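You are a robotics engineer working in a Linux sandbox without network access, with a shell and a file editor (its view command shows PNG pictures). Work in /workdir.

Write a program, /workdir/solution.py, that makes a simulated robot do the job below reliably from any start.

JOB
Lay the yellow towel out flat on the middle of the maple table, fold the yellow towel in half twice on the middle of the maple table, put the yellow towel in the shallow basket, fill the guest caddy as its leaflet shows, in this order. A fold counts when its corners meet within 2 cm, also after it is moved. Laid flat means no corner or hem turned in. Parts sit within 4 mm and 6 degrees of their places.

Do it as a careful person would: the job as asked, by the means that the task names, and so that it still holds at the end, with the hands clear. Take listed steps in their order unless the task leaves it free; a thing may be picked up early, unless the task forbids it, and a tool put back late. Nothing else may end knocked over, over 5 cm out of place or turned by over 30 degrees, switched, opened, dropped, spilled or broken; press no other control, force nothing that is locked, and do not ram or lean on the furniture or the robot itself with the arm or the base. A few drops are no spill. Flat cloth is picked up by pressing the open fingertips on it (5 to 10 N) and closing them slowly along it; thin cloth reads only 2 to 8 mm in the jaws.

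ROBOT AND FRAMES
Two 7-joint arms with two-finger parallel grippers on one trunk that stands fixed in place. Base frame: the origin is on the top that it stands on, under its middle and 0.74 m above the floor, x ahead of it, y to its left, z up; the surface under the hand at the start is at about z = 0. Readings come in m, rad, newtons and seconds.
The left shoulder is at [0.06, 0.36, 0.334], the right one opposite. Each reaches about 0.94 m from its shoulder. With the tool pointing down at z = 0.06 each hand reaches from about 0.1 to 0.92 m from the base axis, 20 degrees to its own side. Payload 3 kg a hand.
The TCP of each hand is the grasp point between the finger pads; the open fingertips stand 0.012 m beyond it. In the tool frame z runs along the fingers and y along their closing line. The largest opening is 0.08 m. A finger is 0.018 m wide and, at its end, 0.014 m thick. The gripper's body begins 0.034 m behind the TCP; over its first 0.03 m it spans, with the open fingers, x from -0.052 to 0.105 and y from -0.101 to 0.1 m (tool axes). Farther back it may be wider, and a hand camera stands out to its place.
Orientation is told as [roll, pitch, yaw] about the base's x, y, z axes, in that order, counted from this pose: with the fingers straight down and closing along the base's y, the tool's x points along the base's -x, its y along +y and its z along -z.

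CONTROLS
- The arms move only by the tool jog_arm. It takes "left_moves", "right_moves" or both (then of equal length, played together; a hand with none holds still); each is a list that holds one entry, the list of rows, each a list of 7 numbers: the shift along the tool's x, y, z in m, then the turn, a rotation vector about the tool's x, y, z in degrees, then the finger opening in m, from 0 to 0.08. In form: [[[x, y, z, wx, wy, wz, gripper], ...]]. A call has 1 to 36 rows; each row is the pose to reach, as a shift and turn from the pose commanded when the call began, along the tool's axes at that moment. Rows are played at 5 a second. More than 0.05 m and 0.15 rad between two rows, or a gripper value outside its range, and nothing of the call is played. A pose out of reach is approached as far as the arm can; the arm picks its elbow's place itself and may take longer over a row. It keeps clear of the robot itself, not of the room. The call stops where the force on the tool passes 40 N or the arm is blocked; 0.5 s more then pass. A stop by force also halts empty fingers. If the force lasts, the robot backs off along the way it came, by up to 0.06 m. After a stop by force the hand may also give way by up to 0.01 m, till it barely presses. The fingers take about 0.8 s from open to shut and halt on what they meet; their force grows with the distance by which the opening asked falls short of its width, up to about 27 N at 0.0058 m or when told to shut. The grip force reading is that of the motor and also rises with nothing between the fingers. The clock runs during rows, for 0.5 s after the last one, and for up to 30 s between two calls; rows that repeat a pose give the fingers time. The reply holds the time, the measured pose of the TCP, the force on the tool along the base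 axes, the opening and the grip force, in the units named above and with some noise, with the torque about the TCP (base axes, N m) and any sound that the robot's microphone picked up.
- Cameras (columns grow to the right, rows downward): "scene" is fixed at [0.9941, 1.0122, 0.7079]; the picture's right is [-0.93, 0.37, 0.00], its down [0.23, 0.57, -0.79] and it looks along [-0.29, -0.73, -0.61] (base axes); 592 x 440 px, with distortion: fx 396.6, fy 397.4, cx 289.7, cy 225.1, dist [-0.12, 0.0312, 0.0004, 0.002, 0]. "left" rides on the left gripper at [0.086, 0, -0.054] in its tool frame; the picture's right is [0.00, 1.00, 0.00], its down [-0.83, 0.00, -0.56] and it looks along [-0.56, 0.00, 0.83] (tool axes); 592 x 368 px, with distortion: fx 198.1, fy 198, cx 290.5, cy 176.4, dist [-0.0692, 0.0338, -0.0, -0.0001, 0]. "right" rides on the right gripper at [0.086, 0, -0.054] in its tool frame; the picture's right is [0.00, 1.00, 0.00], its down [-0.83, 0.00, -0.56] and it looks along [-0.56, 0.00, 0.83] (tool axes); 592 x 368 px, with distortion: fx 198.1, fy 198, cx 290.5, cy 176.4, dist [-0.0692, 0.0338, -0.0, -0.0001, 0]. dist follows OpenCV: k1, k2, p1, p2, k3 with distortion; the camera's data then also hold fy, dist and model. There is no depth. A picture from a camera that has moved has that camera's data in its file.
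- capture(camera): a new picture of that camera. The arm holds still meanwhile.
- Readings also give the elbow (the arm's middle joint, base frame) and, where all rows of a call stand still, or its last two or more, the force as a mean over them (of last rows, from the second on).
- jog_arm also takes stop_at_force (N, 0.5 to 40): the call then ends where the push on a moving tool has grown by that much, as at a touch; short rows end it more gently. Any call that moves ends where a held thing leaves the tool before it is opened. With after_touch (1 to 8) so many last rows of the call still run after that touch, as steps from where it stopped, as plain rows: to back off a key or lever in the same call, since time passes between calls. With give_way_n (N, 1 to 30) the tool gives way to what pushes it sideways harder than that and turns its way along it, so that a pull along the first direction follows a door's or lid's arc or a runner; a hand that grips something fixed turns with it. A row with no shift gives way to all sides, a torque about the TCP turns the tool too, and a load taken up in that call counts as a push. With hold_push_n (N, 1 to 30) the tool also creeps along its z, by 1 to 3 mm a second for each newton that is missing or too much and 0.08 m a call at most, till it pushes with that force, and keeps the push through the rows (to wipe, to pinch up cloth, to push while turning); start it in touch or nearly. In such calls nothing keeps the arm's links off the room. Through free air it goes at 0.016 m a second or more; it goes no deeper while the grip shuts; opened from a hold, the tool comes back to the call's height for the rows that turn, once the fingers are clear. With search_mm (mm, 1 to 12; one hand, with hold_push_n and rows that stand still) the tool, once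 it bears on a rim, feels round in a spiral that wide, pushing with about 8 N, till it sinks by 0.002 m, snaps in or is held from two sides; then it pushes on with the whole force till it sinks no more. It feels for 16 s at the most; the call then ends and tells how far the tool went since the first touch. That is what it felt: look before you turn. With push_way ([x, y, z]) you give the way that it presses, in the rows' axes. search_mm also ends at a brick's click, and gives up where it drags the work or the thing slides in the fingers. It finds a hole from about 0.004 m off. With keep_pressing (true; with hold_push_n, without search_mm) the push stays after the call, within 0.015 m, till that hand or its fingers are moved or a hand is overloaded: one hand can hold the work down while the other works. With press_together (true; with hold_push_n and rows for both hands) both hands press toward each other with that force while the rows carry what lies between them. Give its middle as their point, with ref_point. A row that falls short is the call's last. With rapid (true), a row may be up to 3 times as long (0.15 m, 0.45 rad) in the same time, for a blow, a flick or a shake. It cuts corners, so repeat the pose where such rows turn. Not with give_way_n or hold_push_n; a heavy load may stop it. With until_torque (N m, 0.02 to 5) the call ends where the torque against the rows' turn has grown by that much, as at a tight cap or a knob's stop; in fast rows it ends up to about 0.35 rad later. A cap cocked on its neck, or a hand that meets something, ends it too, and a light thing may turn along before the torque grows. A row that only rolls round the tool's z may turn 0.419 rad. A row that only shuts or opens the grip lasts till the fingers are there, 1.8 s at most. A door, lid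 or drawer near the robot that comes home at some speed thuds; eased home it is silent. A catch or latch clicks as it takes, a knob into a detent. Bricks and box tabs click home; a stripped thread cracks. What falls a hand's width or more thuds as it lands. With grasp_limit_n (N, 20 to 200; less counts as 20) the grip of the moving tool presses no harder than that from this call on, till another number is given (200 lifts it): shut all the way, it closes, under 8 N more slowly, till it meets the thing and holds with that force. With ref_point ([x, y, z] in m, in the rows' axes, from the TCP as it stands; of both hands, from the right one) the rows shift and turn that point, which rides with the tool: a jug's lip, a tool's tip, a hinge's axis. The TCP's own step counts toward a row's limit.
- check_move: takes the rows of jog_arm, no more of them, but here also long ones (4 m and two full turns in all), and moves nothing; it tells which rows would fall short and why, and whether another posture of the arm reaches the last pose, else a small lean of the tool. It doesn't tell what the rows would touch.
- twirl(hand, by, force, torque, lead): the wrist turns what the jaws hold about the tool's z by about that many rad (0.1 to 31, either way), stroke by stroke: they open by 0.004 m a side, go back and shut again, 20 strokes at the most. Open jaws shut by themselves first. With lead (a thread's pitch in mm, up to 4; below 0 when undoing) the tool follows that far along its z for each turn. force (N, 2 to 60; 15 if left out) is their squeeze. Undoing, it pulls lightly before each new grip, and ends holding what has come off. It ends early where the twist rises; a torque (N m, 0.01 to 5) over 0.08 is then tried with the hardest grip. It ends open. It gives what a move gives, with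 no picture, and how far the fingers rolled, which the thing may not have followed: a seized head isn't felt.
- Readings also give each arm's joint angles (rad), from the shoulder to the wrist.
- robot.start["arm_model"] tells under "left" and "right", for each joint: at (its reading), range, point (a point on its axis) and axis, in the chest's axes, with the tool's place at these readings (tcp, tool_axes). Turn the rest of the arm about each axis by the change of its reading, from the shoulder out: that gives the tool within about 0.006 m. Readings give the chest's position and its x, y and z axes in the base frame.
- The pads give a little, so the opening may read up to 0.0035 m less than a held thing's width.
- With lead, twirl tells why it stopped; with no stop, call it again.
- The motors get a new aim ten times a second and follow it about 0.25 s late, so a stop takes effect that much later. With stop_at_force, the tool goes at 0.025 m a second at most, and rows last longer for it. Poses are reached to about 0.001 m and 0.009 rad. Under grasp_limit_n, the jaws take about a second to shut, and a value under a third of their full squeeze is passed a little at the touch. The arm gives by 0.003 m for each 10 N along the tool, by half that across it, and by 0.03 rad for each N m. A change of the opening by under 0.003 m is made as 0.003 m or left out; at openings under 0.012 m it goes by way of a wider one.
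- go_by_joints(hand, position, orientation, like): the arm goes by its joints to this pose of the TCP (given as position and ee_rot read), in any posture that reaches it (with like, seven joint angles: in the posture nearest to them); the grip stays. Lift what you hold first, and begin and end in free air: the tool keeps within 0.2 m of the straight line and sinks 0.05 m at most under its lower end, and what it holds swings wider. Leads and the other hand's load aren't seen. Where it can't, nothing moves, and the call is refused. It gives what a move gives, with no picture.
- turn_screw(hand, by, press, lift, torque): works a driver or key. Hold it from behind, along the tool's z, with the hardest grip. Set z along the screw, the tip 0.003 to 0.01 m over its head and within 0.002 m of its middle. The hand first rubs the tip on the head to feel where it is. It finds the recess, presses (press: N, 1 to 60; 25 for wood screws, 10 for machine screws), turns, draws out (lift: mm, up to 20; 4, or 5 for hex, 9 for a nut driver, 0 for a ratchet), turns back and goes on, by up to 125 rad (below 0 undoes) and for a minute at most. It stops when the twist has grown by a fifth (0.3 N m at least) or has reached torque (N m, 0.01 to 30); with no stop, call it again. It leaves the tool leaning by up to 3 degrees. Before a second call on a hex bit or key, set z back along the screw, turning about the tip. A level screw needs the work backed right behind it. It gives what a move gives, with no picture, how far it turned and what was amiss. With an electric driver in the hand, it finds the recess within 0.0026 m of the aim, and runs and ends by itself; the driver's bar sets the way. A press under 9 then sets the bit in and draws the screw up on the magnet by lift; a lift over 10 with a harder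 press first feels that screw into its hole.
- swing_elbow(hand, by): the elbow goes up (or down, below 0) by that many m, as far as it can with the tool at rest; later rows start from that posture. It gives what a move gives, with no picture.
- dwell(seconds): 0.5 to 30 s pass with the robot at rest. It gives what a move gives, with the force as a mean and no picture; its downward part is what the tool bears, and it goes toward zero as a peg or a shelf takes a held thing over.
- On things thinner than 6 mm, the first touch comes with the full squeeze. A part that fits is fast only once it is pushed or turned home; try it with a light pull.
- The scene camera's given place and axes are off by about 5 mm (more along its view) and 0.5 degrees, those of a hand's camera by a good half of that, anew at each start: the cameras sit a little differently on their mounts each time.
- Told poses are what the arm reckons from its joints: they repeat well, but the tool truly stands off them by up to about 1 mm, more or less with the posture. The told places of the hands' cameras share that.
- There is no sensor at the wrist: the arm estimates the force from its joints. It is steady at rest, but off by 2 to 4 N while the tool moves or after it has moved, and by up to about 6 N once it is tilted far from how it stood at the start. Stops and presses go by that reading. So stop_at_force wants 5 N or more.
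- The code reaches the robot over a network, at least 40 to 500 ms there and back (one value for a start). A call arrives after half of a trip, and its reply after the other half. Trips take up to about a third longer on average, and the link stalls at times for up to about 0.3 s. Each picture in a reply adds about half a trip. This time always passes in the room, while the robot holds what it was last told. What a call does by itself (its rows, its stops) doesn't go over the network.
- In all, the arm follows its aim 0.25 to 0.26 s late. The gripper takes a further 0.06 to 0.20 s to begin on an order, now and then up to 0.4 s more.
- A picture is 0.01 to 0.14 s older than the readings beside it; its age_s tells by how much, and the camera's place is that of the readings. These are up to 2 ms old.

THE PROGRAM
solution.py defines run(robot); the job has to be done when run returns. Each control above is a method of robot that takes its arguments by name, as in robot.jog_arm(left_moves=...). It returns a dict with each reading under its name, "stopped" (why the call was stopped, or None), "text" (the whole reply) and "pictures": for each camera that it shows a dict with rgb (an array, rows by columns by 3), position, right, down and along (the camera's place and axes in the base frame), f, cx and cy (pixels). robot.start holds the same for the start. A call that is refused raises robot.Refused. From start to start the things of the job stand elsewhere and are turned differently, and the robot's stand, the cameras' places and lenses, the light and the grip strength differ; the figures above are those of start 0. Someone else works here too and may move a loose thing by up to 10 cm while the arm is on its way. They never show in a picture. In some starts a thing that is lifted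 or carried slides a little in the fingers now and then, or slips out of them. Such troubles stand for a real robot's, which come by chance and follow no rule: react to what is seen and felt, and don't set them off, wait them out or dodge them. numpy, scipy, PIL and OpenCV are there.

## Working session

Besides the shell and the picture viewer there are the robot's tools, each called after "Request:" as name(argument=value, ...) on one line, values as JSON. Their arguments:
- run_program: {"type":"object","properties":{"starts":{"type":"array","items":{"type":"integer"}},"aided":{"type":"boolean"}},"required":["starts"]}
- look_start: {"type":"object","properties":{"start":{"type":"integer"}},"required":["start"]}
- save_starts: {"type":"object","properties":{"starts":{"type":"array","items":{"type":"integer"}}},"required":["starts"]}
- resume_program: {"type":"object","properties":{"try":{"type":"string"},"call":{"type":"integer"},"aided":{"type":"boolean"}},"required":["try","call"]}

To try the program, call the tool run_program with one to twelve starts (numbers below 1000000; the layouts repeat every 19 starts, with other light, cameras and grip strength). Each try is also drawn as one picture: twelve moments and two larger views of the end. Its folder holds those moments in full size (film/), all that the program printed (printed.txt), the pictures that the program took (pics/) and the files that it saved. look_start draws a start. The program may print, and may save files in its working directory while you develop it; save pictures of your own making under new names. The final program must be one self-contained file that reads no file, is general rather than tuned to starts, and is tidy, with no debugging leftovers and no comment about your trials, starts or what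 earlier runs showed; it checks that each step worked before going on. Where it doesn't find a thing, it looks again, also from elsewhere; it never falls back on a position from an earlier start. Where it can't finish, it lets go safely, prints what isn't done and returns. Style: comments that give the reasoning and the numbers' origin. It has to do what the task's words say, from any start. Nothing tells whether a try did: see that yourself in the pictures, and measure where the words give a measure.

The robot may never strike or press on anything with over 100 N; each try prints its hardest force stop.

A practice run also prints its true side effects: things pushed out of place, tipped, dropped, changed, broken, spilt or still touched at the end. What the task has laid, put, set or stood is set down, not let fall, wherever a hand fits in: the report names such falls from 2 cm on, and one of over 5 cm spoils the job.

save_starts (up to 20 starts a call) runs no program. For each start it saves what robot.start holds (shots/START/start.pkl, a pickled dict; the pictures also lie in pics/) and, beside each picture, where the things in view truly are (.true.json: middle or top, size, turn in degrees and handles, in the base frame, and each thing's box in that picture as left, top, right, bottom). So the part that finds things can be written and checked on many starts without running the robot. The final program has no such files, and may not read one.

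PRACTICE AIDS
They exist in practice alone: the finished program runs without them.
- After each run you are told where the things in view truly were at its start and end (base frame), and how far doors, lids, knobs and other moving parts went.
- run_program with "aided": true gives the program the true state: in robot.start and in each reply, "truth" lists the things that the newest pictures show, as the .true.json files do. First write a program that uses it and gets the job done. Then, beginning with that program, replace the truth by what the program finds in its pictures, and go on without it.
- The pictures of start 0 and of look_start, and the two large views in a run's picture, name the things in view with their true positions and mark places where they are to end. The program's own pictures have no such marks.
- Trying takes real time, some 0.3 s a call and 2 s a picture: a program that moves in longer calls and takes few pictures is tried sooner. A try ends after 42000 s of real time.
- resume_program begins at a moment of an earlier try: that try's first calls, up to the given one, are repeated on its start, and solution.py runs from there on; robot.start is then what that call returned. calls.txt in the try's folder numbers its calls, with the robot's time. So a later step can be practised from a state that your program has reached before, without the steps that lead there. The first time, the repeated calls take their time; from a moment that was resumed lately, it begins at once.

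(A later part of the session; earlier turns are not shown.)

```bash
cd /workdir; cat dev/m_stow.py dev/dbg.py dev/m_fold.py dev/t16.py; ls runs | tail -8
```

```text
def load_room(robot):
    r=Room.__new__(Room); r.robot=robot
    d=ROOMS[min(ROOMS,key=lambda k:abs(k-true_y(robot.link)))]
    for k,v in d.items(): setattr(r,k,Box(np.array(v[0]),v[1],np.array(v[2])) if isinstance(v,tuple) else np.array(v) if isinstance(v,list) else v)
    r.homes={'basket':r.basket_home}
    return r
ROOMS={-0.13: {'y_mid': -0.13202969925598784, 'basket': ([0.22170000000000004, 0.11420000000000001], 88.0, [0.153, 0.118]), 'basket_home': ([0.5098, 0.1605], -10.0, [0.153, 0.118]), 'edge': 0.74, 'fixed': [[0.191, 0.466], [0.191, 0.474], [0.191, 0.482], [0.191, 0.49], [0.191, 0.498], [0.191, 0.506], [0.191, 0.514], [0.191, 0.522], [0.191, 0.53], [0.191, 0.538], [0.191, 0.546], [0.191, 0.554], [0.191, 0.562], [0.191, 0.57], [0.199, 0.458], [0.199, 0.578], [0.199, 0.586], [0.199, 0.594], [0.199, 0.602], [0.199, 0.61], [0.199, 0.618], [0.207, 0.45], [0.207, 0.626], [0.215, 0.458], [0.215, 0.634], [0.223, 0.45], [0.223, 0.634], [0.231, 0.442], [0.231, 0.634], [0.239, 0.434], [0.239, 0.634], [0.247, 0.426], [0.247, 0.634], [0.255, 0.426], [0.255, 0.634], [0.263, 0.426], [0.263, 0.634], [0.271, 0.426], [0.271, 0.634], [0.279, 0.426], [0.279, 0.634], [0.287, 0.426], [0.287, 0.634], [0.295, 0.426], [0.295, 0.634], [0.303, 0.426], [0.303, 0.634], [0.311, 0.426], [0.311, 0.634], [0.319, 0.426], [0.319, 0.634], [0.327, 0.426], [0.327, 0.634], [0.335, 0.426], [0.335, 0.634], [0.343, 0.426], [0.343, 0.634], [0.351, 0.426], [0.351, 0.634], [0.359, 0.426], [0.359, 0.634], [0.367, 0.426], [0.367, 0.634], [0.375, 0.426], [0.375, 0.634], [0.383, 0.426], [0.383, 0.634], [0.391, 0.426], [0.391, 0.634], [0.399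, 0.426], [0.399, 0.634], [0.407, 0.426], [0.407, 0.634], [0.415, 0.426], [0.415, 0.634], [0.423, 0.426], [0.423, 0.634], [0.431, 0.426], [0.431, 0.634], [0.439, 0.426], [0.439, 0.634], [0.447, 0.434], [0.447, 0.626], [0.455, 0.442], [0.455, 0.45], [0.455, 0.458], [0.455, 0.466], [0.455, 0.474], [0.455, 0.482], [0.455, 0.49], [0.455, 0.498], [0.455, 0.506], [0.455, 0.514], [0.455, 0.522], [0.455, 0.53], [0.455, 0.538], [0.455, 0.546], [0.455, 0.554], [0.455, 0.562], [0.455, 0.57], [0.455, 0.578], [0.455, 0.586], [0.455, 0.594], [0.455, 0.602], [0.455, 0.61], [0.455, 0.618], [0.15, 0.36], [0.147, 0.383], [0.138, 0.405], [0.124, 0.424], [0.105, 0.438], [0.083, 0.447], [0.06, 0.45], [0.037, 0.447], [0.015, 0.438], [-0.004, 0.424], [-0.018, 0.405], [-0.027, 0.383], [-0.03, 0.36], [-0.027, 0.337], [-0.018, 0.315], [-0.004, 0.296], [0.015, 0.282], [0.037, 0.273], [0.06, 0.27], [0.083, 0.273], [0.105, 0.282], [0.124, 0.296], [0.138, 0.315], [0.147, 0.337]], 'tray': ([0.45539999999999997, -0.47200000000000003], 99.0, [0.11, 0.075]), 'caddy': ([0.6479, -0.4406], 85.0, [0.1, 0.062]), 'caddy_home': ([0.6479, -0.4406], 85.0, [0.1, 0.062])}, 0.18: {'y_mid': 0.17779984921345326, 'basket': ([0.2801, 0.4578], -88.0, [0.153, 0.118]), 'basket_home': ([0.5016, 0.41509999999999997], 10.0, [0.153, 0.118]), 'edge': 0.74, 'fixed': [[0.192, 0.759], [0.192, 0.767], [0.192, 0.775], [0.192, 0.783], [0.2, 0.751], [0.2, 0.791], [0.2, 0.799], [0.208, 0.743], [0.208, 0.807], [0.208, 0.815], [0.216, 0.727], [0.216, 0.735], [0.216, 0.823], [0.216, 0.831], [0.224, 0.719], [0.224, 0.839], [0.224, 0.847], [0.232, 0.711], [0.232, 0.855], [0.232, 0.863], [0.232, 0.871], [0.24, 0.703], [0.24, 0.879], [0.24, 0.887], [0.248, 0.703], [0.248, 0.895], [0.256, 0.703], [0.256, 0.903], [0.264, 0.695], [0.264, 0.911],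 [0.272, 0.687], [0.272, 0.903], [0.28, 0.687], [0.28, 0.903], [0.288, 0.687], [0.288, 0.895], [0.296, 0.679], [0.296, 0.895], [0.304, 0.679], [0.304, 0.887], [0.312, 0.671], [0.312, 0.887], [0.32, 0.671], [0.32, 0.887], [0.328, 0.663], [0.328, 0.879], [0.336, 0.663], [0.336, 0.879], [0.344, 0.655], [0.344, 0.871], [0.352, 0.655], [0.352, 0.871], [0.36, 0.647], [0.36, 0.863], [0.368, 0.647], [0.368, 0.863], [0.376, 0.639], [0.376, 0.855], [0.384, 0.639], [0.384, 0.855], [0.392, 0.639], [0.392, 0.847], [0.4, 0.631], [0.4, 0.847], [0.408, 0.631], [0.408, 0.839], [0.416, 0.639], [0.416, 0.839], [0.424, 0.647], [0.424, 0.831], [0.432, 0.655], [0.432, 0.663], [0.432, 0.831], [0.44, 0.671], [0.44, 0.679], [0.44, 0.831], [0.448, 0.687], [0.448, 0.695], [0.448, 0.823], [0.456, 0.703], [0.456, 0.711], [0.456, 0.823], [0.464, 0.719], [0.464, 0.727], [0.464, 0.735], [0.464, 0.815], [0.472, 0.743], [0.472, 0.751], [0.472, 0.815], [0.48, 0.759], [0.48, 0.767], [0.48, 0.807], [0.488, 0.775], [0.488, 0.783], [0.488, 0.791], [0.488, 0.799], [0.15, 0.36], [0.147, 0.383], [0.138, 0.405], [0.124, 0.424], [0.105, 0.438], [0.083, 0.447], [0.06, 0.45], [0.037, 0.447], [0.015, 0.438], [-0.004, 0.424], [-0.018, 0.405], [-0.027, 0.383], [-0.03, 0.36], [-0.027, 0.337], [-0.018, 0.315], [-0.004, 0.296], [0.015, 0.282], [0.037, 0.273], [0.06, 0.27], [0.083, 0.273], [0.105, 0.282], [0.124, 0.296], [0.138, 0.315], [0.147, 0.337]], 'tray': ([0.44720000000000004, -0.1915], 83.0, [0.11, 0.075]), 'caddy': ([0.657, -0.2016], -104.0, [0.1, 0.062]), 'caddy_home': ([0.657, -0.2016], -104.0, [0.1, 0.062])}}


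def run(link):
    robot=Robot(link); room=load_room(robot); towel=Towel(robot,room)
    room.basket=Box(np.array([.499,.415]),11.,np.array(BASKET_HALF)); box=Box(np.array([.584,.134]),90.9,np.array([.104,.068]))
    def side(tag):
        robot.link.capture(camera='right'); report(robot,tag)
    try:
        spot=box.place((0,0.022)); take=pointing(box.angle-180); across=room.basket.angle-90; put=pointing(room.basket.angle)
        across=room.basket.angle+90; put=pointing(room.basket.angle-180+5,-8); take=pointing(box.angle-180,-8)
        a=[(s_,t_) for s_ in (1,-1) for t_ in (-8,8)]
        take,put=min(((pointing(box.angle-90+90*s_,t_),pointing(across-180+90*s_,t_)) for s_,t_ in a),key=lambda tp:sum(robot.arm[LEFT].posture(at(xy,.03),ax) is None for xy,ax in zip((spot,room.basket.middle+[0,.05]),tp)))
        robot.travel({RIGHT:overhead([.74,.0],.2,100,-25,None)}); robot.by_joints(LEFT,Pose(at(spot,.15),take))
        towel.pinch({LEFT:Pose(at(spot,.032),take)},Pinch(.08,.032,10)); z=robot.point(LEFT)[2]
        def over(u,z,g=None): return Pose(at(room.basket.middle+u*way(across),z),put,g)
        robot.go(LEFT,Pose(at(spot-[.03,0],.14)),step=.025)
        robot.go(LEFT,over(-.16,.14),over(-.11,.13),step=.035)
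        robot.go(LEFT,over(-.085,.10),over(-.05,.085),step=.015)
        robot.go(LEFT,over(-.03,.06),over(-.015,.044),over(0,z+.01),step=.012); side('down')
        p=robot.point(LEFT); d=at(way(across),0)
        print(robot.play({LEFT:[Pose(p,put,0.)]*3+[Pose(p+d*(g-.017)/2,put,g) for g in np.linspace(.02,.08,9)]+[Pose(p+d*.0315,put,.08)]},hold_push_n=8)); note(robot.point(LEFT),robot.force(LEFT)); side('open')
        robot.go(LEFT,over(.032,.11)); side('up')
        put=pointing(room.basket.angle-90); q=room.basket.middle-.03*way(across)
        robot.go(LEFT,Pose(at(q,.11),put,.015),Pose(at(q,.04)))
        p=robot.point(LEFT)
        print(robot.play({LEFT:[Pose(p,put,.015)]*4+[Pose(p,put,g) for g in np.linspace(.02,.08,7)]},hold_push_n=4)); note(robot.point(LEFT),robot.force(LEFT)); side('smooth')
        robot.go(LEFT,Pose(at(q,.13)))
        robot.travel({LEFT:overhead(room.basket.middle-[.03,0],.3,0,15,None)}); report(robot,'end',find_outline(robot.look(LEFT),.031))
    except Trouble as e: say('TROUBLE',e)


# ---- debugging helpers (development builds only)
import time as _time
_T0=_time.time()
np.set_printoptions(precision=3, suppress=True, linewidth=200)
def _f(a):
    if isinstance(a,float): return '%.4g'%a
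    if isinstance(a,np.ndarray): return str(a.round(1 if np.abs(a).max()>2 else 3).tolist()).replace(' ','')
    return str(a)
_LOG=[]
def note(*a):
    with open('log.txt','a') as f: f.write(' '.join(map(_f,a))+'\n')
def say(*a):
    note(*a); print(*map(_f,a),flush=True)
_N={'shampoo':'mini shampoo','body wash':'mini body wash','lotion':'mini lotion','candle':'votive candle','dish':'round guest dish','soap':'round guest soap','cup':'guest cup'}
def things(robot,cam='scene'):
    if 'truth' not in robot.link.start: return {}
    t=robot.link.capture(camera=cam)['truth']; t=t['things'] if isinstance(t,dict) else t
    return {x['name']:x for x in t}
def truth(robot,part,tag):
    for h in HANDS:
        if robot.point(h)[2]<0.2:
            t=things(robot,h).get(_N[part.name])
            if t: note('  T',tag,'t=%.0f'%robot.now['time'],(np.array(t['centre'])-robot.point(h))*1000,t['centre'],t['foot_top_z'],t['tilt'])
def true_y(link):
    t=link.start['truth']; t=t['things'] if isinstance(t,dict) else t
    return [x for x in t if x['name']=='middle of the maple table'][0]['top'][1]
def report(robot,tag,outline=None):
    t=None
    if 'truth' in robot.link.start: t=things(robot,'scene').get('yellow towel') or things(robot,LEFT).get('yellow towel')
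    extra=''
    if outline is not None:
        b,fl=fit_cloth(outline); extra='a%.2f %.0fx%.0f@%.0f,%.0f,%.0f f%.0f'%(share_open(outline),*(b.half*2000),*(b.middle*1000),b.angle,fl*1000)
    note(tag,'t=%.0f/%.0f'%(robot.now['time'],_time.time()-_T0),extra,*( [str((np.array(t['own_corners'])*1000).round().astype(int).tolist()).replace(' ',''),t['lies_open'],_gap(t)] if t else []))
def _gap(t):
    c=np.array(t['own_corners'])[:,:2]*1000; d=np.linalg.norm(c[:,None]-c,axis=-1)
    return 'GAP4 %.0f'%d.max() if d.max()<70 else 'GAP2 %.0f %.0f'%(d[0,1],d[2,3]) if max(d[0,1],d[2,3])<70 else ''
def load_room(robot):
    r=Room.__new__(Room); r.robot=robot
    d=ROOMS[min(ROOMS,key=lambda k:abs(k-true_y(robot.link)))]
    for k,v in d.items(): setattr(r,k,Box(np.array(v[0]),v[1],np.array(v[2])) if isinstance(v,tuple) else np.array(v) if isinstance(v,list) else v)
    r.homes={'basket':r.basket_home}
    return r
def run(link):
    robot=Robot(link)
    try:
        room=load_room(robot); towel=Towel(robot,room)
        towel.check=lambda box,flaw,half: note('check',(box.half-half)*2000,flaw*1000,box.middle,box.angle)
        box,_=towel.measure(towel.middle,LAYER-0.003)
        box=towel.fold(towel.fold(box,1),2)
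        room.return_basket(towel.look()[1][::5])
        robot.travel({RIGHT:towel.aside()}); towel.stow(box)
    except Trouble as e: say('TROUBLE',e)
    say('t',robot.now['time'],_time.time()-_T0)
ROOMS={-0.13: {'y_mid': -0.13202969925598784, 'basket': ([0.22170000000000004, 0.11420000000000001], 88.0, [0.153, 0.118]), 'basket_home': ([0.5098, 0.1605], -10.0, [0.153, 0.118]), 'edge': 0.74, 'fixed': [[0.191, 0.466], [0.191, 0.474], [0.191, 0.482], [0.191, 0.49], [0.191, 0.498], [0.191, 0.506], [0.191, 0.514], [0.191, 0.522], [0.191, 0.53], [0.191, 0.538], [0.191, 0.546], [0.191, 0.554], [0.191, 0.562], [0.191, 0.57], [0.199, 0.458], [0.199, 0.578], [0.199, 0.586], [0.199, 0.594], [0.199, 0.602], [0.199, 0.61], [0.199, 0.618], [0.207, 0.45], [0.207, 0.626], [0.215, 0.458], [0.215, 0.634], [0.223, 0.45], [0.223, 0.634], [0.231, 0.442], [0.231, 0.634], [0.239, 0.434], [0.239, 0.634], [0.247, 0.426], [0.247, 0.634], [0.255, 0.426], [0.255, 0.634], [0.263, 0.426], [0.263, 0.634], [0.271, 0.426], [0.271, 0.634], [0.279, 0.426], [0.279, 0.634], [0.287, 0.426], [0.287, 0.634], [0.295, 0.426], [0.295, 0.634], [0.303, 0.426], [0.303, 0.634], [0.311, 0.426], [0.311, 0.634], [0.319, 0.426], [0.319, 0.634], [0.327, 0.426], [0.327, 0.634], [0.335, 0.426], [0.335, 0.634], [0.343, 0.426], [0.343, 0.634], [0.351, 0.426], [0.351, 0.634], [0.359, 0.426], [0.359, 0.634], [0.367, 0.426], [0.367, 0.634], [0.375, 0.426], [0.375, 0.634], [0.383, 0.426], [0.383, 0.634], [0.391, 0.426], [0.391, 0.634], [0.399, 0.426], [0.399, 0.634], [0.407, 0.426], [0.407, 0.634], [0.415, 0.426], [0.415, 0.634], [0.423, 0.426], [0.423, 0.634], [0.431, 0.426], [0.431, 0.634], [0.439, 0.426], [0.439, 0.634], [0.447, 0.434], [0.447, 0.626], [0.455, 0.442], [0.455, 0.45], [0.455, 0.458], [0.455, 0.466], [0.455, 0.474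], [0.455, 0.482], [0.455, 0.49], [0.455, 0.498], [0.455, 0.506], [0.455, 0.514], [0.455, 0.522], [0.455, 0.53], [0.455, 0.538], [0.455, 0.546], [0.455, 0.554], [0.455, 0.562], [0.455, 0.57], [0.455, 0.578], [0.455, 0.586], [0.455, 0.594], [0.455, 0.602], [0.455, 0.61], [0.455, 0.618], [0.15, 0.36], [0.147, 0.383], [0.138, 0.405], [0.124, 0.424], [0.105, 0.438], [0.083, 0.447], [0.06, 0.45], [0.037, 0.447], [0.015, 0.438], [-0.004, 0.424], [-0.018, 0.405], [-0.027, 0.383], [-0.03, 0.36], [-0.027, 0.337], [-0.018, 0.315], [-0.004, 0.296], [0.015, 0.282], [0.037, 0.273], [0.06, 0.27], [0.083, 0.273], [0.105, 0.282], [0.124, 0.296], [0.138, 0.315], [0.147, 0.337]], 'tray': ([0.45539999999999997, -0.47200000000000003], 99.0, [0.11, 0.075]), 'caddy': ([0.6479, -0.4406], 85.0, [0.1, 0.062]), 'caddy_home': ([0.6479, -0.4406], 85.0, [0.1, 0.062])}, 0.18: {'y_mid': 0.17779984921345326, 'basket': ([0.2801, 0.4578], -88.0, [0.153, 0.118]), 'basket_home': ([0.5016, 0.41509999999999997], 10.0, [0.153, 0.118]), 'edge': 0.74, 'fixed': [[0.192, 0.759], [0.192, 0.767], [0.192, 0.775], [0.192, 0.783], [0.2, 0.751], [0.2, 0.791], [0.2, 0.799], [0.208, 0.743], [0.208, 0.807], [0.208, 0.815], [0.216, 0.727], [0.216, 0.735], [0.216, 0.823], [0.216, 0.831], [0.224, 0.719], [0.224, 0.839], [0.224, 0.847], [0.232, 0.711], [0.232, 0.855], [0.232, 0.863], [0.232, 0.871], [0.24, 0.703], [0.24, 0.879], [0.24, 0.887], [0.248, 0.703], [0.248, 0.895], [0.256, 0.703], [0.256, 0.903], [0.264, 0.695], [0.264, 0.911], [0.272, 0.687], [0.272, 0.903], [0.28, 0.687], [0.28, 0.903], [0.288, 0.687], [0.288, 0.895], [0.296, 0.679], [0.296, 0.895], [0.304, 0.679], [0.304, 0.887], [0.312, 0.671], [0.312, 0.887], [0.32, 0.671], [0.32, 0.887], [0.328, 0.663], [0.328, 0.879], [0.336, 0.663], [0.336, 0.879], [0.344, 0.655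], [0.344, 0.871], [0.352, 0.655], [0.352, 0.871], [0.36, 0.647], [0.36, 0.863], [0.368, 0.647], [0.368, 0.863], [0.376, 0.639], [0.376, 0.855], [0.384, 0.639], [0.384, 0.855], [0.392, 0.639], [0.392, 0.847], [0.4, 0.631], [0.4, 0.847], [0.408, 0.631], [0.408, 0.839], [0.416, 0.639], [0.416, 0.839], [0.424, 0.647], [0.424, 0.831], [0.432, 0.655], [0.432, 0.663], [0.432, 0.831], [0.44, 0.671], [0.44, 0.679], [0.44, 0.831], [0.448, 0.687], [0.448, 0.695], [0.448, 0.823], [0.456, 0.703], [0.456, 0.711], [0.456, 0.823], [0.464, 0.719], [0.464, 0.727], [0.464, 0.735], [0.464, 0.815], [0.472, 0.743], [0.472, 0.751], [0.472, 0.815], [0.48, 0.759], [0.48, 0.767], [0.48, 0.807], [0.488, 0.775], [0.488, 0.783], [0.488, 0.791], [0.488, 0.799], [0.15, 0.36], [0.147, 0.383], [0.138, 0.405], [0.124, 0.424], [0.105, 0.438], [0.083, 0.447], [0.06, 0.45], [0.037, 0.447], [0.015, 0.438], [-0.004, 0.424], [-0.018, 0.405], [-0.027, 0.383], [-0.03, 0.36], [-0.027, 0.337], [-0.018, 0.315], [-0.004, 0.296], [0.015, 0.282], [0.037, 0.273], [0.06, 0.27], [0.083, 0.273], [0.105, 0.282], [0.124, 0.296], [0.138, 0.315], [0.147, 0.337]], 'tray': ([0.44720000000000004, -0.1915], 83.0, [0.11, 0.075]), 'caddy': ([0.657, -0.2016], -104.0, [0.1, 0.062]), 'caddy_home': ([0.657, -0.2016], -104.0, [0.1, 0.062])}}
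import sys,glob,cv2,numpy as np,json
exec(open('dev/util.py').read())
ims=[]
for d in sys.argv[1:]:
  fs=sorted(glob.glob(f'runs/{d}*/pics/*.png'))[1:]
  for i,f in enumerate(fs):
    if 'scene' in f: continue
    p=load(f); log=[l for l in open(os.path.dirname(f)+'/../log.txt') if ' t=' in l]
    l=log[len([g for g in fs[:i] if 'scene' not in g])]
    import re; c=np.array(eval(re.search(r'\[\[.*\]\]',l).group())).mean(0)/1000
    m=np.array([.585,.14,c[2]]) if c[1]<.3 else np.array([.5,.41,c[2]])
    u=project(p,m[None])[0]; w=int(.36*p['f']/np.linalg.norm(m-p['position']))
    im=cv2.resize(cv2.getRectSubPix(p['rgb'][...,::-1].copy(),(w,int(w*.75)),tuple(map(float,u))),(320,240),interpolation=cv2.INTER_CUBIC)
    if 'right' in f and p['down'][2]>0: im=cv2.rotate(im,cv2.ROTATE_180)
    cv2.putText(im,l.split()[0]+' '+l.split()[-1],(3,14),0,.5,(255,255,255)); ims.append(im)
cv2.imwrite('v/a.png',grid(ims,min(6,len(ims))))
047_start198
047_start205
047_start214
048_start198
049_start198
050_start198
051_start198
052_start198
```

```bash
cd /workdir; cat src/6_caddy.py
```

```text
# ------------------------------------------------------------------------------ the caddy

CARRY = 0.1  # a carried part's foot passes over the bottles, whose caps reach to 0.084


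def aside(point, axes):
    """The TCP's place, level with a point, from which the camera looks most steeply down on
    what stands below that point without losing it over the picture's top edge."""
    return point - (0.06 + 0.15 * axes[2, 0]) * at(unit(axes[:2, 0]), 0)


class Filling:
    """Brings the parts from the tray into the caddy, one hand doing all."""

    def __init__(self, robot, y_mid):
        self.robot, self.y_mid, self.hand = robot, y_mid, RIGHT
        self.caddy, self.tray, self.places, self.seated = None, None, {}, []

    def empty(self):
        return [part for part in RECESSED if part not in self.seated]

    def view(self, point, axes, grip=None):
        self.robot.travel({self.hand: Pose(point, axes, grip)})
        return self.robot.look(self.hand)

    def orbit(self, xy, height, yaws):
        """Pictures of a place from several sides.  Yaws are counted towards the other arm,
        the way in which the wrist turns farthest."""
        side, pictures = 1 if self.hand == RIGHT else -1, []
        for yaw in sorted(yaws, reverse=self.robot.axes(self.hand)[1, 1] < 0):
            pictures.append(self.view(*self.robot.reach(self.hand, at(xy, height), side * yaw, WIDE)))
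        return pictures

    def survey(self, finder, name):
        return search(self.robot, self.hand, finder, name, (0.48, self.y_mid - 0.32), 0.42, 10)

    def prepare(self):
        """Finds the caddy, gives the job to the nearer hand, and measures how that hand's
        camera sits on its mount: the recesses must come out alike from all sides."""
        self.caddy = self.survey(lambda picture: find_caddy(picture, self.empty()), "caddy")
        self.hand = LEFT if self.caddy.middle[1] > 0 else RIGHT
        self.robot.travel({other(self.hand): parked(other(self.hand))})
        middle = self.caddy.middle
        pictures = self.orbit(middle - [0.09, 0], 0.21, [0]) + self.orbit(middle, 0.15, [0, 90, 180])
        caddy = find_caddy(pictures[-1], self.empty()) or self.caddy
        self.caddy, share, mount = fit_caddy(pictures, caddy, self.empty(), np.zeros(6))
        note('calibrated', self.hand, self.caddy.middle, self.caddy.angle, share, mount * 1000)  #DBG
        if share < 0.6:
            raise Trouble("the caddy's recesses are not where its outline puts them")
        self.robot.mount[self.hand] = mount

    def take_stock(self, wanted):
        """Finds the parts that are still to be brought: on the tray, and if the wanted one
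        is not there, on the table and the caddy, where it may have slipped or been moved."""
        self.tray, self.places = self.survey(find_tray, "tray"), {}
        for middle, span, feet in ((self.tray.middle, 0.13, [TRAY_FLOOR]),
                                   (self.caddy.middle, 0.13, [0.003, CADDY_TOP]),
                                   (self.tray.middle + [0.04, 0.13], 0.15, [0.0]),
                                   (self.tray.middle + [0.04, -0.13], 0.15, [0.0])):
            pictures = self.orbit(middle, 0.19, [0, 180])
            for part, foot in product(PARTS, feet):
                if part not in self.seated and part not in self.places:
                    place = find_part(pictures, part, middle, span, foot)
                    if place is not None:
                        self.places[part] = place
            if wanted in self.places:
                return
        raise Trouble(f"the {wanted.name} does not stand anywhere in sight")

    def seat(self, part):
        return at(self.caddy.place(part.seat[:2]), part.seat[2])

    def room(self, part, foot, axes):
        """How far the hand stays from other things when it holds a part at this place."""
        point, arm = foot + UP * part.hold, self.robot.arm[self.hand]
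        if max(arm.stretch(p, axes) for p in (point, aside(point + UP * CARRY, axes))) > 0.695:
            return -1.0
        points = point + hand_underside(2 * part.radius + 0.014) @ axes.T
        standing = {**self.places, **{p: self.seat(p) for p in self.seated if p is not DISH}}
        gaps = [np.maximum(np.linalg.norm(points[:, :2] - place[:2], axis=1) - p.radius,
                           points[:, 2] - place[2] - p.height).min()
                for p, place in standing.items() if p is not part]
        # The leaflet stands behind the tray and leans back by 3 in 4.
        leaflet = self.tray.corners()[:, 0].min() - 0.015
        return min(gaps + [0.8 * (points[:, 0] + 0.75 * points[:, 2] - leaflet).min(), 0.008])

    def choose_grip(self, part):
        """Tool axes for taking and for seating a part.  It is round, so the two yaws are
        free; the tilt must be the same.  Room counts first, then little turning."""
        spots, options = (self.places[part], self.seat(part)), []
        now = bearing(self.robot.axes(self.hand)[:, 1]) - 90
        for tilt in (0, -12, 12):
            rooms = [{yaw: self.room(part, spot, pointing(yaw, tilt))
                      for yaw in self.robot.yaws(self.hand, spot)} for spot in spots]
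            for (take, a), (put, b) in product(rooms[0].items(), rooms[1].items()):
                effort = 20 * abs(tilt) + abs(put - take) + abs(nearest(now, take) - take)
                options.append((min(a, b) + 0.2 * (a + b) - 1e-5 * effort, take, put, tilt, a, b))
        _, take, put, tilt, *rooms = max(options)
        note(part.name, 'grip', take, put, tilt, np.array(rooms) * 1000)  #DBG
        if min(rooms) < -0.002:
            raise Trouble(f"there is no room for the hand round the {part.name}")
        return pointing(take, tilt), pointing(put, tilt)

    def lower(self, point, axes):
        """Across at the present height, then straight down, the last bit slowly."""
        robot, hand = self.robot, self.hand
        robot.go(hand, Pose(at(point, robot.point(hand)[2]), axes), Pose(point + UP * 0.01),
                 Pose(point + UP * 0.003), Pose(point), step=0.025)

    def rise(self, height=CARRY + 0.025):
        point = self.robot.point(self.hand)
        if point[2] < height:
            self.robot.go(self.hand, Pose(at(point, height)), step=0.03)

    def holds(self, part):
        return (self.robot.grip[self.hand] == 0
                and -0.005 < self.robot.width(self.hand) - 2 * part.radius < 0.003)

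    def measure(self, part, place, axes):
        """A part's place from two sides of the spot over it, ending right above it."""
        above = at(place, CARRY + 0.025)
        pictures = [self.view(aside(above + UP * 0.02, axes), axes, 2 * part.radius + 0.014),
                    self.view(above, axes)]
        found, share = fit_rim(pictures, place, part.rim)
        note('  measured', share, (found - place) * 1000)  #DBG
        if share < 0.4:
            raise Trouble(f"the {part.name} does not stand where it should")
        return found

    def take(self, part, axes):
        """Grips a part and returns where its foot is in the tool frame."""
        robot, hand = self.robot, self.hand
        place = self.places[part] = self.measure(part, self.places[part], axes)
        self.lower(place + UP * part.hold, axes)
        robot.go(hand, Pose(None, None, 0.0), rest=3, grasp_limit_n=20)
        if not self.holds(part):
            raise Trouble(f"the fingers did not close on the {part.name}")
        foot = (place - robot.point(hand)) @ robot.axes(hand) * [1, 0, 1]  # the jaws centre it in y
        self.rise(CARRY + part.hold)
        return foot

    def sight_seat(self, part, axes):
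        """With the part in the hand, measures where its seat is now."""
        for _ in range(3):
            seat = self.seat(part)
            picture = self.view(aside(at(seat, CARRY + part.hold), axes), axes)
            _, share, _ = fit_caddy([picture], self.caddy, self.empty())
            rim = DISH.rim if part is SOAP else Rim(0.01, RED, ((part.radius + PLAY, 1),))
            found, own_share = fit_rim([picture], at(seat, DISH.seat[2]), rim)
            note('  seat', share, own_share, (found - seat)[:2] * 1000)  #DBG
            if share > 0.3 and own_share > 0.4:
                self.caddy = self.caddy._replace(middle=self.caddy.middle + (found - seat)[:2])
                return self.seat(part)
            self.find_caddy_again()
        raise Trouble(f"the seat of the {part.name} cannot be made out")

    def find_caddy_again(self):
        angles = self.caddy.angle + np.arange(-42, 43, 6)
        self.caddy = self.survey(lambda picture: find_caddy(picture, self.empty(), angles), "caddy")

    def set_down(self, point, axes, stir=0.0):
        """Feels down to 3 mm below a point and returns how far above it the tool ended.
        Aim and grip are together about as uncertain as the play in a recess, so the tool may
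        stir in a small circle while the foot passes the rim, 10 mm over the floor."""
        self.lower(point + UP * 0.013, axes)
        spiral = [point + at(stir * way(60 * row), 0.012 - 0.0004 * row) for row in range(18 if stir else 0)]
        self.robot.go(self.hand, *(Pose(p, axes) for p in spiral + [point + UP * 0.004, point - UP * 0.003]),
                      step=0.0025, stop_at_force=10)
        note('  down', (self.robot.point(self.hand) - point) * 1000, self.robot.force(self.hand))  #DBG
        return self.robot.point(self.hand)[2] - point[2]

    def let_go(self, part):
        self.robot.go(self.hand, Pose(None, None, 2 * part.radius + 0.014), rest=2)
        self.rise()

    def bring(self, part):
        if part not in self.places:
            self.take_stock(part)
        take, put = self.choose_grip(part)
        foot = self.take(part, take)
        try:
            seat = self.sight_seat(part, put)
            short = self.set_down(seat - put @ foot, put, 0.0 if part is SOAP else 0.002)
            if short > 0.0025 or not self.holds(part):
                raise Trouble(f"the {part.name} did not go down into its seat")
        except Trouble:
            # It caught on the rim or slid in the fingers.  On its old spot it stands level
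            # again, ready for a fresh grip.
            if self.holds(part):
                self.rise(CARRY + part.hold)
                self.robot.travel({self.hand: Pose(at(self.places[part], CARRY + part.hold), take)})
                self.set_down(self.places[part] - take @ foot, take)
            raise
        self.let_go(part)
        del self.places[part]
        off = self.measure(part, seat, put) - seat
        truth(self.robot, part, 'seated')  #DBG
        if np.linalg.norm(off[:2]) > 0.005 or abs(off[2]) > 0.003:  # stirring shifts the caddy by 2 mm
            raise Trouble(f"the {part.name} does not sit in its place")
        self.seated.append(part)

    def run(self):
        persist(self.prepare, self.rise)
        for part in PARTS:
            def recover(part=part):
                truth(self.robot, part, 'trouble')  #DBG
                self.let_go(part)
                self.places = {}
            persist(lambda part=part: self.bring(part), recover, 6)
```

```bash
cd /workdir; cat src/2_vision.py
```

```text
# ------------------------------------------------------------------------------ pictures

CLEAR_ROWS = 226  # below this row a hand's camera sees its own fingers


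class Picture:
    """A hand camera's picture, with its pose corrected by the measured mounting error."""

    def __init__(self, data, mount):
        self.data, self.rgb = data, data["rgb"]
        told = np.column_stack([data["right"], data["down"], data["along"]])
        self.eye = np.array(data["position"]) + told @ mount[:3]
        self.axes = told @ Rotation.from_rotvec(mount[3:]).as_matrix()
        self.matrix = np.array([[data["f"], 0, data["cx"]], [0, data["fy"], data["cy"]], [0, 0, 1]])
        self.smooth = self.tint = None

    def project(self, points):
        local = (points - self.eye) @ self.axes
        x, y = (local[..., i] / np.maximum(local[..., 2], 1e-3) for i in (0, 1))
        k1, k2, p1, p2, k3 = self.data["dist"]
        r2 = np.minimum(x * x + y * y, 6.0)
        k = 1 + r2 * (k1 + r2 * (k2 + r2 * k3))
        bent = np.stack([x * k + 2 * p1 * x * y + p2 * (r2 + 2 * x * x),
                         y * k + 2 * p2 * x * y + p1 * (r2 + 2 * y * y)], axis=-1)
        return bent * self.matrix.diagonal()[:2] + self.matrix[:2, 2]

    def rays(self, pixels):
        flat = cv2.undistortPointsIter(np.reshape(pixels, (-1, 1, 2)).astype(float), self.matrix,
                                       np.array(self.data["dist"], float), None, None, (3, 30, 1e-6))
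        return at(flat[:, 0], 1) @ self.axes.T

    def on_plane(self, pixels, z):
        rays = self.rays(pixels)
        return self.eye[:2] + rays[:, :2] * (z - self.eye[2]) / np.minimum(rays[:, 2:], -0.1)

    def clear(self, pixels):
        return ((pixels > 2) & (pixels < [self.rgb.shape[1] - 3, CLEAR_ROWS])).all(axis=-1)

    def read(self, image, points):
        """The image's values at a 2D array of points, and which of them are in view."""
        pixels = self.project(points).astype(np.float32)
        values = cv2.remap(image, pixels[..., 0], pixels[..., 1], cv2.INTER_LINEAR,
                           borderMode=cv2.BORDER_REPLICATE)
        return values, self.clear(pixels)

    def colours(self):
        if self.smooth is None:
            self.smooth = cv2.GaussianBlur(self.rgb.astype(np.float32), (0, 0), 0.7)
        return self.smooth

    def tints(self):
        """log(R/G), log(B/G) and log G, less those of the maple table.  This takes out
        the exposure and the colour cast, and most of the shadows."""
        if self.tint is None:
            red, green, blue = cv2.split(np.log(self.colours() + 8))
            tint = cv2.merge([red - green, blue - green, green])
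            some = tint[:CLEAR_ROWS:3, ::3].reshape(-1, 3)
            wood = some[(np.abs(some[:, :2] - [0.37, -0.42]) < 0.22).all(axis=1)]
            self.tint = tint - np.float32(np.median(wood, 0) if len(wood) > 200 else [0.33, -0.41, 4.5])
        return self.tint


# Colours as ranges of the first two tints.
HUES = {"green": ((-3.0, -0.5), (-1.5, 0.15)), "orange": ((0.22, 0.9), (-1.5, -0.05)),
        "pink": ((0.05, 0.5), (0.28, 0.65)), "purple": ((-0.1, 0.6), (0.7, 3.0)),
        "blue": ((-3.0, -0.48), (0.38, 3.0)), "white": ((-0.42, -0.13), (0.1, 0.5))}


def hue(picture, name):
    (a0, a1), (b0, b1) = HUES[name]
    return np.float32(cv2.inRange(picture.tints(), (a0, b0, -9), (a1, b1, 9)) > 0)


class Sheet:
    """A map of the table round a point; rows run along x and columns along y."""

    def __init__(self, middle, half, cell):
        self.cell = cell
        self.xy = middle[:2] + self.offsets(*half)

    def offsets(self, half_x, half_y):
        x, y = (np.arange(-round(h / self.cell), round(h / self.cell) + 1) for h in (half_x, half_y))
        return np.stack(np.meshgrid(x, y, indexing="ij"), axis=-1) * self.cell

    def draw(self, picture, image, z):
        values, seen = picture.read(image, at(self.xy, z))
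        return values * seen.reshape(seen.shape + (1,) * (values.ndim - 2))

    def peak(self, scores):
        cell = np.unravel_index(np.argmax(scores), scores.shape)
        return float(scores[cell]), self.xy[cell]

    def find_box(self, half, angles, score):
        """The best pose of a rectangular thing.  score gets the map's offsets in the
        thing's frame, to build its stencils from, and returns a map of merits."""
        offsets = self.offsets(*[np.hypot(*half) + 0.025] * 2)

        def best(trials):
            return max(((*self.peak(score(offsets @ spin(a))), a) for a in trials), key=lambda t: t[0])
        merit, middle, angle = best(best(angles)[2] + np.arange(-4, 5))
        return merit, Box(middle, float(angle), np.array(half))


def mean_under(values, stencil):
    """For every cell, the mean of a map under a stencil that is centred there."""
    weights = np.float32(stencil) / max(np.count_nonzero(stencil), 1)
    return cv2.filter2D(np.float32(values), -1, weights, borderType=cv2.BORDER_CONSTANT)


def band(distance, low, high):
    return (distance > low) & (distance <= high)


def find_front_edge(picture):
    """x of the table's front edge: the line along y across which the brightness jumps at
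    most places."""
    sheet = Sheet(np.array([0.75, picture.eye[1]]), (0.15, 0.35), 0.002)
    light, seen = picture.read(picture.tints(), at(sheet.xy, 0))
    jump = np.abs(ndimage.gaussian_filter1d(light, 1.2, axis=0, order=1)).sum(axis=-1) * seen
    return float(sheet.xy[np.argmax(np.percentile(jump, 35, axis=1)), 0, 0])


BASKET_HALF, BASKET_RIM = (0.153, 0.118), 0.046


def find_basket(picture):
    """Wicker is the only thing here with a strong fine pattern in the colours of wood.  Its
    braided rim, 13 mm wide, looks like the table, but the walls within it are dark."""
    tints = picture.tints()
    light = np.ascontiguousarray(tints[..., 2])
    wood = (np.abs(tints[..., 0]) < 0.2) & (tints[..., 1] < 0.15)
    rough = np.minimum(np.abs(light - cv2.medianBlur(light, 5)) / 0.05, 1) * wood
    dark = np.clip(cv2.GaussianBlur(light, (0, 0), 5) - light, -0.2, 0.2) / 0.2 * wood
    sheet = Sheet(picture.eye + [0.03, 0, 0], (0.33, 0.35), 0.003)
    rough, dark = (sheet.draw(picture, np.float32(image), BASKET_RIM - 0.004) for image in (rough, dark))

    def score(local):
        gap = beyond_box(local, BASKET_HALF) + 0.013
        return (mean_under(rough, band(gap, -0.025, 0)) - mean_under(rough, band(gap, 0.01, 0.03))
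                + mean_under(dark, band(gap, -0.01, 0)) - mean_under(dark, band(gap, 0, 0.01)))
    merit, basket = sheet.find_box(BASKET_HALF, range(-45, 135, 6), score)
    note('basket merit %.2f' % merit, basket.middle, basket.angle)  #DBG
    return basket if merit > 1.05 else None  # a basket in full view has 1.3 or more


def find_tray(picture):
    """The grey tray with what stands on it: a rectangle that is not the colour of wood."""
    tints, half = picture.tints(), (0.11, 0.075)
    sheet = Sheet(picture.eye, (0.25, 0.35), 0.004)
    grey = sheet.draw(picture, np.float32((tints[..., 1] > 0.15) & (tints[..., 2] < 0.1)), 0.012)
    grey -= sheet.draw(picture, np.float32(tints[..., 1] > 0.8), 0.012)

    def score(local):
        gap = beyond_box(local, half)
        return mean_under(grey, gap < 0) - mean_under(np.abs(grey), band(gap, 0.004, 0.024))
    merit, tray = sheet.find_box(half, range(0, 180, 6), score)
    note('tray merit %.2f' % merit)  #DBG
    return tray if merit > 0.25 else None


def find_tub(picture):
    """Points of the blue tub that stands beyond the basket."""
    sheet = Sheet(picture.eye + [0, 0.25, 0], (0.4, 0.3), 0.008)
    blue = ndimage.binary_opening(sheet.draw(picture, hue(picture, "blue"), 0.03) > 0.5, iterations=2)
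    return sheet.xy[blue & ~ndimage.binary_erosion(blue)]


# ------------------------------------------------------------------------------ round things

RED, GREEN, BLUE = range(3)
# A level circle, this high over a thing's foot.  Each of its edges has a radius and is
# brighter outside (+1) or inside (-1) in the channel that shows it best.
Rim = namedtuple("Rim", "height channel edges")
# hold is the TCP's height over the foot: enough for the fingertips to stay above the seat.
Part = namedtuple("Part", "name hue radius height hold seat rim")
CAP = Rim(0.078, BLUE, ((0.01, -1),))
# In the order of the leaflet, each with the seat that it shows, in the caddy's frame.
PARTS = SHAMPOO, BODY_WASH, LOTION, CANDLE, DISH, SOAP, CUP = (
    Part("shampoo", "green", 0.015, 0.078, 0.052, (-0.076, 0.033, 0.005), CAP),
    Part("body wash", "orange", 0.015, 0.078, 0.052, (-0.030, 0.033, 0.005), CAP),
    Part("lotion", "pink", 0.015, 0.078, 0.052, (0.016, 0.033, 0.005), CAP),
    Part("candle", "purple", 0.021, 0.043, 0.037, (0.069, 0.032, 0.005),
         Rim(0.0428, GREEN, ((0.0184, -1),))),
    Part("dish", "blue", 0.028, 0.022, 0.026, (-0.048, -0.026, 0.005),
         Rim(0.0207, BLUE, ((0.0247, 1), (0.028, -1)))),
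    Part("soap", "white", 0.0205, 0.022, 0.0235, (-0.048, -0.026, 0.019),
         Rim(0.0205, RED, ((0.0201, -1),))),
    Part("cup", "white", 0.025, 0.070, 0.052, (0.036, -0.028, 0.005),
         Rim(0.0707, BLUE, ((0.0218, 1),))))
RECESSED = tuple(part for part in PARTS if part is not SOAP)  # the soap's seat is the dish
CADDY_HALF, CADDY_TOP, TRAY_FLOOR = (0.1, 0.062), 0.015, 0.004
PLAY = 0.0008  # a recess is this much wider in radius than its part
SPOKES = 48


def rim_pixels(picture, middle, radius, sign, reach, channel):
    """Where a level circle's edge crosses each of its spokes, searched within reach."""
    steps = np.arange(-reach, reach, 0.0001)
    points = at(middle[:2] + circle(SPOKES)[:, None] * (radius + steps)[:, None], middle[2])
    colours, seen = picture.read(picture.colours(), points)
    slope = sign * ndimage.gaussian_filter1d(colours[..., channel], 4, axis=1, order=1)
    crests = (slope == ndimage.maximum_filter1d(slope, 7, axis=1)) & seen
    crests[:, :2] = crests[:, -2:] = False
    merit = slope * crests * (1 - 0.5 * (steps / reach) ** 2)
    good = merit.max(axis=1) > 0.12  # grey levels in 0.1 mm; grain stays below this
    return picture.project(points[np.arange(SPOKES), merit.argmax(axis=1)][good])


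def robust_fit(misses, start, scale):
    return optimize.least_squares(misses, start, loss="cauchy", f_scale=scale, x_scale=0.001).x


def fit_rim(pictures, foot, rim):
    """The foot under a rim, refined, and the share of spokes that agree with it.  From one
    picture the height stays as given, from several it is measured."""
    middle, free = foot + UP * rim.height, 3 if len(pictures) > 1 else 2
    for reach in (0.004, 0.0025, 0.0015):
        found = [(p, radius, rim_pixels(p, middle, radius, sign, reach, rim.channel))
                 for p in pictures for radius, sign in rim.edges]
        found = [f for f in found if len(f[2]) > 8]
        if len({id(f[0]) for f in found}) < free - 1:
            return foot, 0.0

        def misses(guess):
            x, y, z = *guess, *middle[free:]
            return np.concatenate([np.linalg.norm(p.on_plane(pixels, z) - [x, y], axis=1) - radius
                                   for p, radius, pixels in found])
        middle[:free] = robust_fit(misses, middle[:free], reach / 5)
    agree = np.count_nonzero(np.abs(misses(middle[:free])) < 0.0006)
    return middle - UP * rim.height, agree / (SPOKES * len(pictures) * len(rim.edges))


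def fit_caddy(pictures, caddy, parts, mount=None):
    """The caddy's pose from the rims of these parts' recesses, the share of spokes that
    agree, and the camera's mounting error, which is solved for if a start for it is given."""
    state = np.r_[caddy.middle, np.radians(caddy.angle), () if mount is None else mount]

    def unpack(state):
        views = pictures if mount is None else [Picture(p.data, state[3:]) for p in pictures]
        return Box(state[:2], np.degrees(state[2]), caddy.half), views
    for reach in (0.008, 0.004, 0.002):
        box, views = unpack(state)
        found = [np.vstack([np.column_stack([pixels, np.tile([*part.seat[:2], part.radius + PLAY], (len(pixels), 1))])
                            for part in parts for pixels in
                            [rim_pixels(view, at(box.place(part.seat[:2]), CADDY_TOP), part.radius + PLAY, 1, reach, RED)]])
                 for view in views]
        if min(map(len, found)) < 12:
            return caddy, 0.0, mount

        def misses(state):
            box, views = unpack(state)
            return np.concatenate([
                np.linalg.norm(v.on_plane(f[:, :2], CADDY_TOP) - box.place(f[:, 2:4]), axis=1) - f[:, 4]
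                for v, f in zip(views, found)] + [0.05 * state[3:]])
        state = robust_fit(misses, state, reach / 6)
    share = np.count_nonzero(np.abs(misses(state)) < 0.0007) / SPOKES / len(parts) / len(pictures)
    return unpack(state)[0], share, state[3:]


def find_caddy(picture, empty, angles=range(-180, 180, 6)):
    """The caddy by its bamboo, which is lighter and yellower than the table, and by the dark
    rims and coloured floors of the recesses that are still empty."""
    sheet = Sheet(picture.eye + [0.1, 0, 0], (0.22, 0.3), 0.003)
    tints = sheet.draw(picture, picture.tints(), CADDY_TOP)
    bamboo = np.clip(-tints[..., 1] * 5, -1, 1) * (np.abs(tints[..., 1]) < 0.4)
    light = np.clip(tints[..., 2] - cv2.GaussianBlur(tints[..., 2], (0, 0), 4), -0.2, 0.2) / 0.2
    floors = {part: sheet.draw(picture, hue(picture, part.hue), 0.009) for part in empty if part.rim is CAP}

    def score(local):
        gap = beyond_box(local, CADDY_HALF)
        rims = {p: np.linalg.norm(local - p.seat[:2], axis=-1) - p.radius - PLAY for p in RECESSED}
        merit = (mean_under(bamboo, (gap < 0) & (np.min(list(rims.values()), axis=0) > 0))
                 - mean_under(bamboo, band(gap, 0, 0.02))) / 2
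        if empty:
            rim = np.min([rims[p] for p in empty], axis=0)
            merit += mean_under(light, band(rim, 0, 0.005)) - mean_under(light, band(rim, -0.005, 0))
        return merit + sum(mean_under(floor, rims[p] < -0.003) for p, floor in floors.items()) / 3
    merit, caddy = sheet.find_box(CADDY_HALF, angles, score)
    note('caddy merit %.2f' % merit)  #DBG
    return caddy if merit > 0.3 else None


def find_part(pictures, part, around, span, foot=TRAY_FLOOR):
    """Where a part's foot stands, or None.  All pictures must show a circle of its size at
    its height, and its colour on the body below."""
    sheet, rim = Sheet(around, (span, span), 0.002), part.rim
    offsets = sheet.offsets(0.044, 0.044)
    radii = np.linalg.norm(offsets, axis=-1)
    rounds, tinted = [], []
    for picture in pictures:
        light = sheet.draw(picture, np.log(picture.colours()[..., rim.channel] + 20), foot + rim.height)
        slopes = [ndimage.gaussian_filter1d(light, 0.7, axis=axis, order=1) for axis in (0, 1)]
        strength = np.hypot(*slopes) + 0.03
        ring = sum(sign * (np.abs(radii - r) < 0.0015) / r for r, sign in rim.edges)[..., None] * offsets
        rounds.append(sum(mean_under(slopes[i] / strength, ring[..., i]) for i in (0, 1)))
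        body = sheet.draw(picture, hue(picture, part.hue), foot + 0.68 * part.height)
        tinted.append(mean_under(body, radii < part.radius + 0.002))
    enough = 0.08 if part is CANDLE else 0.25  # from above, a candle shows little of its glass
    colour = np.minimum(np.mean(tinted, 0) / enough, 1)
    merit, xy = sheet.peak((np.mean(rounds, 0) + np.min(rounds, 0)) / 2 * colour * (colour > 0.5))
    place, share = fit_rim(pictures, at(xy, foot), rim)
    note(part.name, 'merit %.2f share %.2f foot %.4f' % (merit, share, place[2]))  #DBG
    return place if merit > 0.15 and share > 0.45 and abs(place[2] - foot) < 0.008 else None


# ------------------------------------------------------------------------------ cloth

TOWEL_HALF = np.array([0.208, 0.136])
LAYER = 0.0065  # what each layer of the towel adds to the height
STEP = 0.002  # between the points of an outline


def yellowness(picture):
    """About 0 on wood, 0.65 on the towel and 0.35 in its deepest shadows."""
    tints = picture.tints()
    return -(tints[..., 0] + tints[..., 1]) * (tints[..., 0] > -0.45)


def towel_mask(picture):
    yellow = yellowness(picture)
    patches, count = ndimage.label(yellow > 0.31)
    sizes = np.bincount(patches[yellow > 0.48], minlength=count + 1)
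    return ndimage.binary_fill_holes(patches == sizes.argmax()) if sizes.max() > 150 else None


def find_outline(picture, z=0.005):
    """The towel's outline on a level plane, as points in counter-clockwise order."""
    mask = towel_mask(picture)
    if mask is None:
        return None
    fine = cv2.resize(cv2.GaussianBlur(np.float32(mask), (0, 0), 0.7), None, fx=3, fy=3) > 0.5
    contour = max(cv2.findContours(np.uint8(fine), cv2.RETR_EXTERNAL, cv2.CHAIN_APPROX_NONE)[0], key=len)
    points = ndimage.gaussian_filter1d(picture.on_plane((contour[:, 0] - 1) / 3, z), 2, axis=0, mode="wrap")
    points = np.vstack([points, points[0]])[::1 if cv2.contourArea(np.float32(points), True) > 0 else -1]
    run = np.r_[0, np.cumsum(np.linalg.norm(np.diff(points, axis=0), axis=1))]
    return np.column_stack([np.interp(np.arange(0, run[-1], STEP), run, c) for c in points.T])


def share_open(outline):
    """How much of the towel's area the outline encloses."""
    return cv2.contourArea(np.float32(outline)) / (4 * TOWEL_HALF.prod())


def depth_in(outline, points):
    contour = np.float32(outline * 1000)
    return np.array([cv2.pointPolygonTest(contour, tuple(p * 1000), True) for p in points]) / 1000


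# sides: the directions in which the outline leaves the point, forwards and backwards.
# flaw is 0 for a right angle between straight sides and below 1 for a likely true corner.
Tip = namedtuple("Tip", "xy sides flaw")


def find_tips(outline):
    def opening(steps):
        back, ahead = (np.roll(outline, s, axis=0) - outline for s in (steps, -steps))
        return (bearing(back.T) - bearing(ahead.T)) % 360
    angles, tips = (opening(6) + opening(12)) / 2, []
    for i in np.flatnonzero((angles == ndimage.minimum_filter1d(angles, 15, mode="wrap")) & (angles < 140)):
        legs = [outline[(i + s * np.arange(3, 21)) % len(outline)] for s in (1, -1)]
        sides = [unit(leg[-4:].mean(axis=0) - leg[:4].mean(axis=0)) for leg in legs]
        bend = max(np.abs((leg - leg.mean(axis=0)) @ [-s[1], s[0]]).max() for leg, s in zip(legs, sides))
        tips.append(Tip(outline[i], sides, abs(np.degrees(np.arccos(sides[0] @ sides[1])) - 88) / 30 + bend / 0.005))
    return tips


def trace_hem(picture, tip, side):
    """Follows the hem that leaves a corner, along the outline and on over other cloth, where
    it throws a thin shadow.  Returns its points and how clear it is, from 0 to 1."""
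    along, across = tip.sides[side], way(bearing(tip.sides[side]) + (-90 if side else 90))
    s, t = np.arange(0, 0.44, 0.004), np.arange(-0.15, 0.15, 0.001)
    points = tip.xy + s[:, None, None] * along + t[:, None] * across
    cloth = picture.read(np.float32(towel_mask(picture)), at(points, LAYER))[0]
    light = ndimage.gaussian_filter1d(picture.read(picture.tints(), at(points, LAYER))[0][..., 2], 1, axis=0)

    def beside(values, steps):
        return np.roll(values, -steps, axis=-1)
    shadow = (np.minimum(beside(light, 4), beside(light, -5)) - light) * beside(cloth, 4)
    signs = np.maximum(beside(cloth, 3) - beside(cloth, -3), np.clip(shadow / 0.06, 0, 1))
    total, moves = [-np.abs(t) * 1000], []
    for row in signs[1:]:
        options = np.array([beside(total[-1], k) - 0.1 * k * k for k in range(-2, 3)])
        moves.append(options.argmax(axis=0) - 2)
        total.append(options.max(axis=0) + row - 0.4)
    end, lane = np.unravel_index(np.argmax(total), signs.shape)
    lanes = [lane]
    for move in moves[:end][::-1]:
        lanes.insert(0, (lanes[0] + move[lanes[0]]) % len(t))
    return points[np.arange(end + 1), lanes], signs[np.arange(end + 1), lanes].mean()


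def fit_cloth(outline):
    """The rectangle that fits an outline, with its long side first, and the largest distance
    of the outline from it or of its corners from the outline."""
    middle, size, angle = cv2.minAreaRect(np.float32(outline))
    if size[0] < size[1]:
        size, angle = size[::-1], angle + 90

    start = np.r_[middle, np.radians(angle), np.divide(size, 2)]

    def unpack(state):
        return Box(state[:2], nearest(np.degrees(state[2]), 90, 180), state[3:])
    box = unpack(robust_fit(lambda state: np.r_[unpack(state).gap(outline), 0.1 * (state - start)], start, 0.003))
    return box, max(np.abs(box.gap(outline)).max(), -depth_in(outline, box.corners()).min())
```

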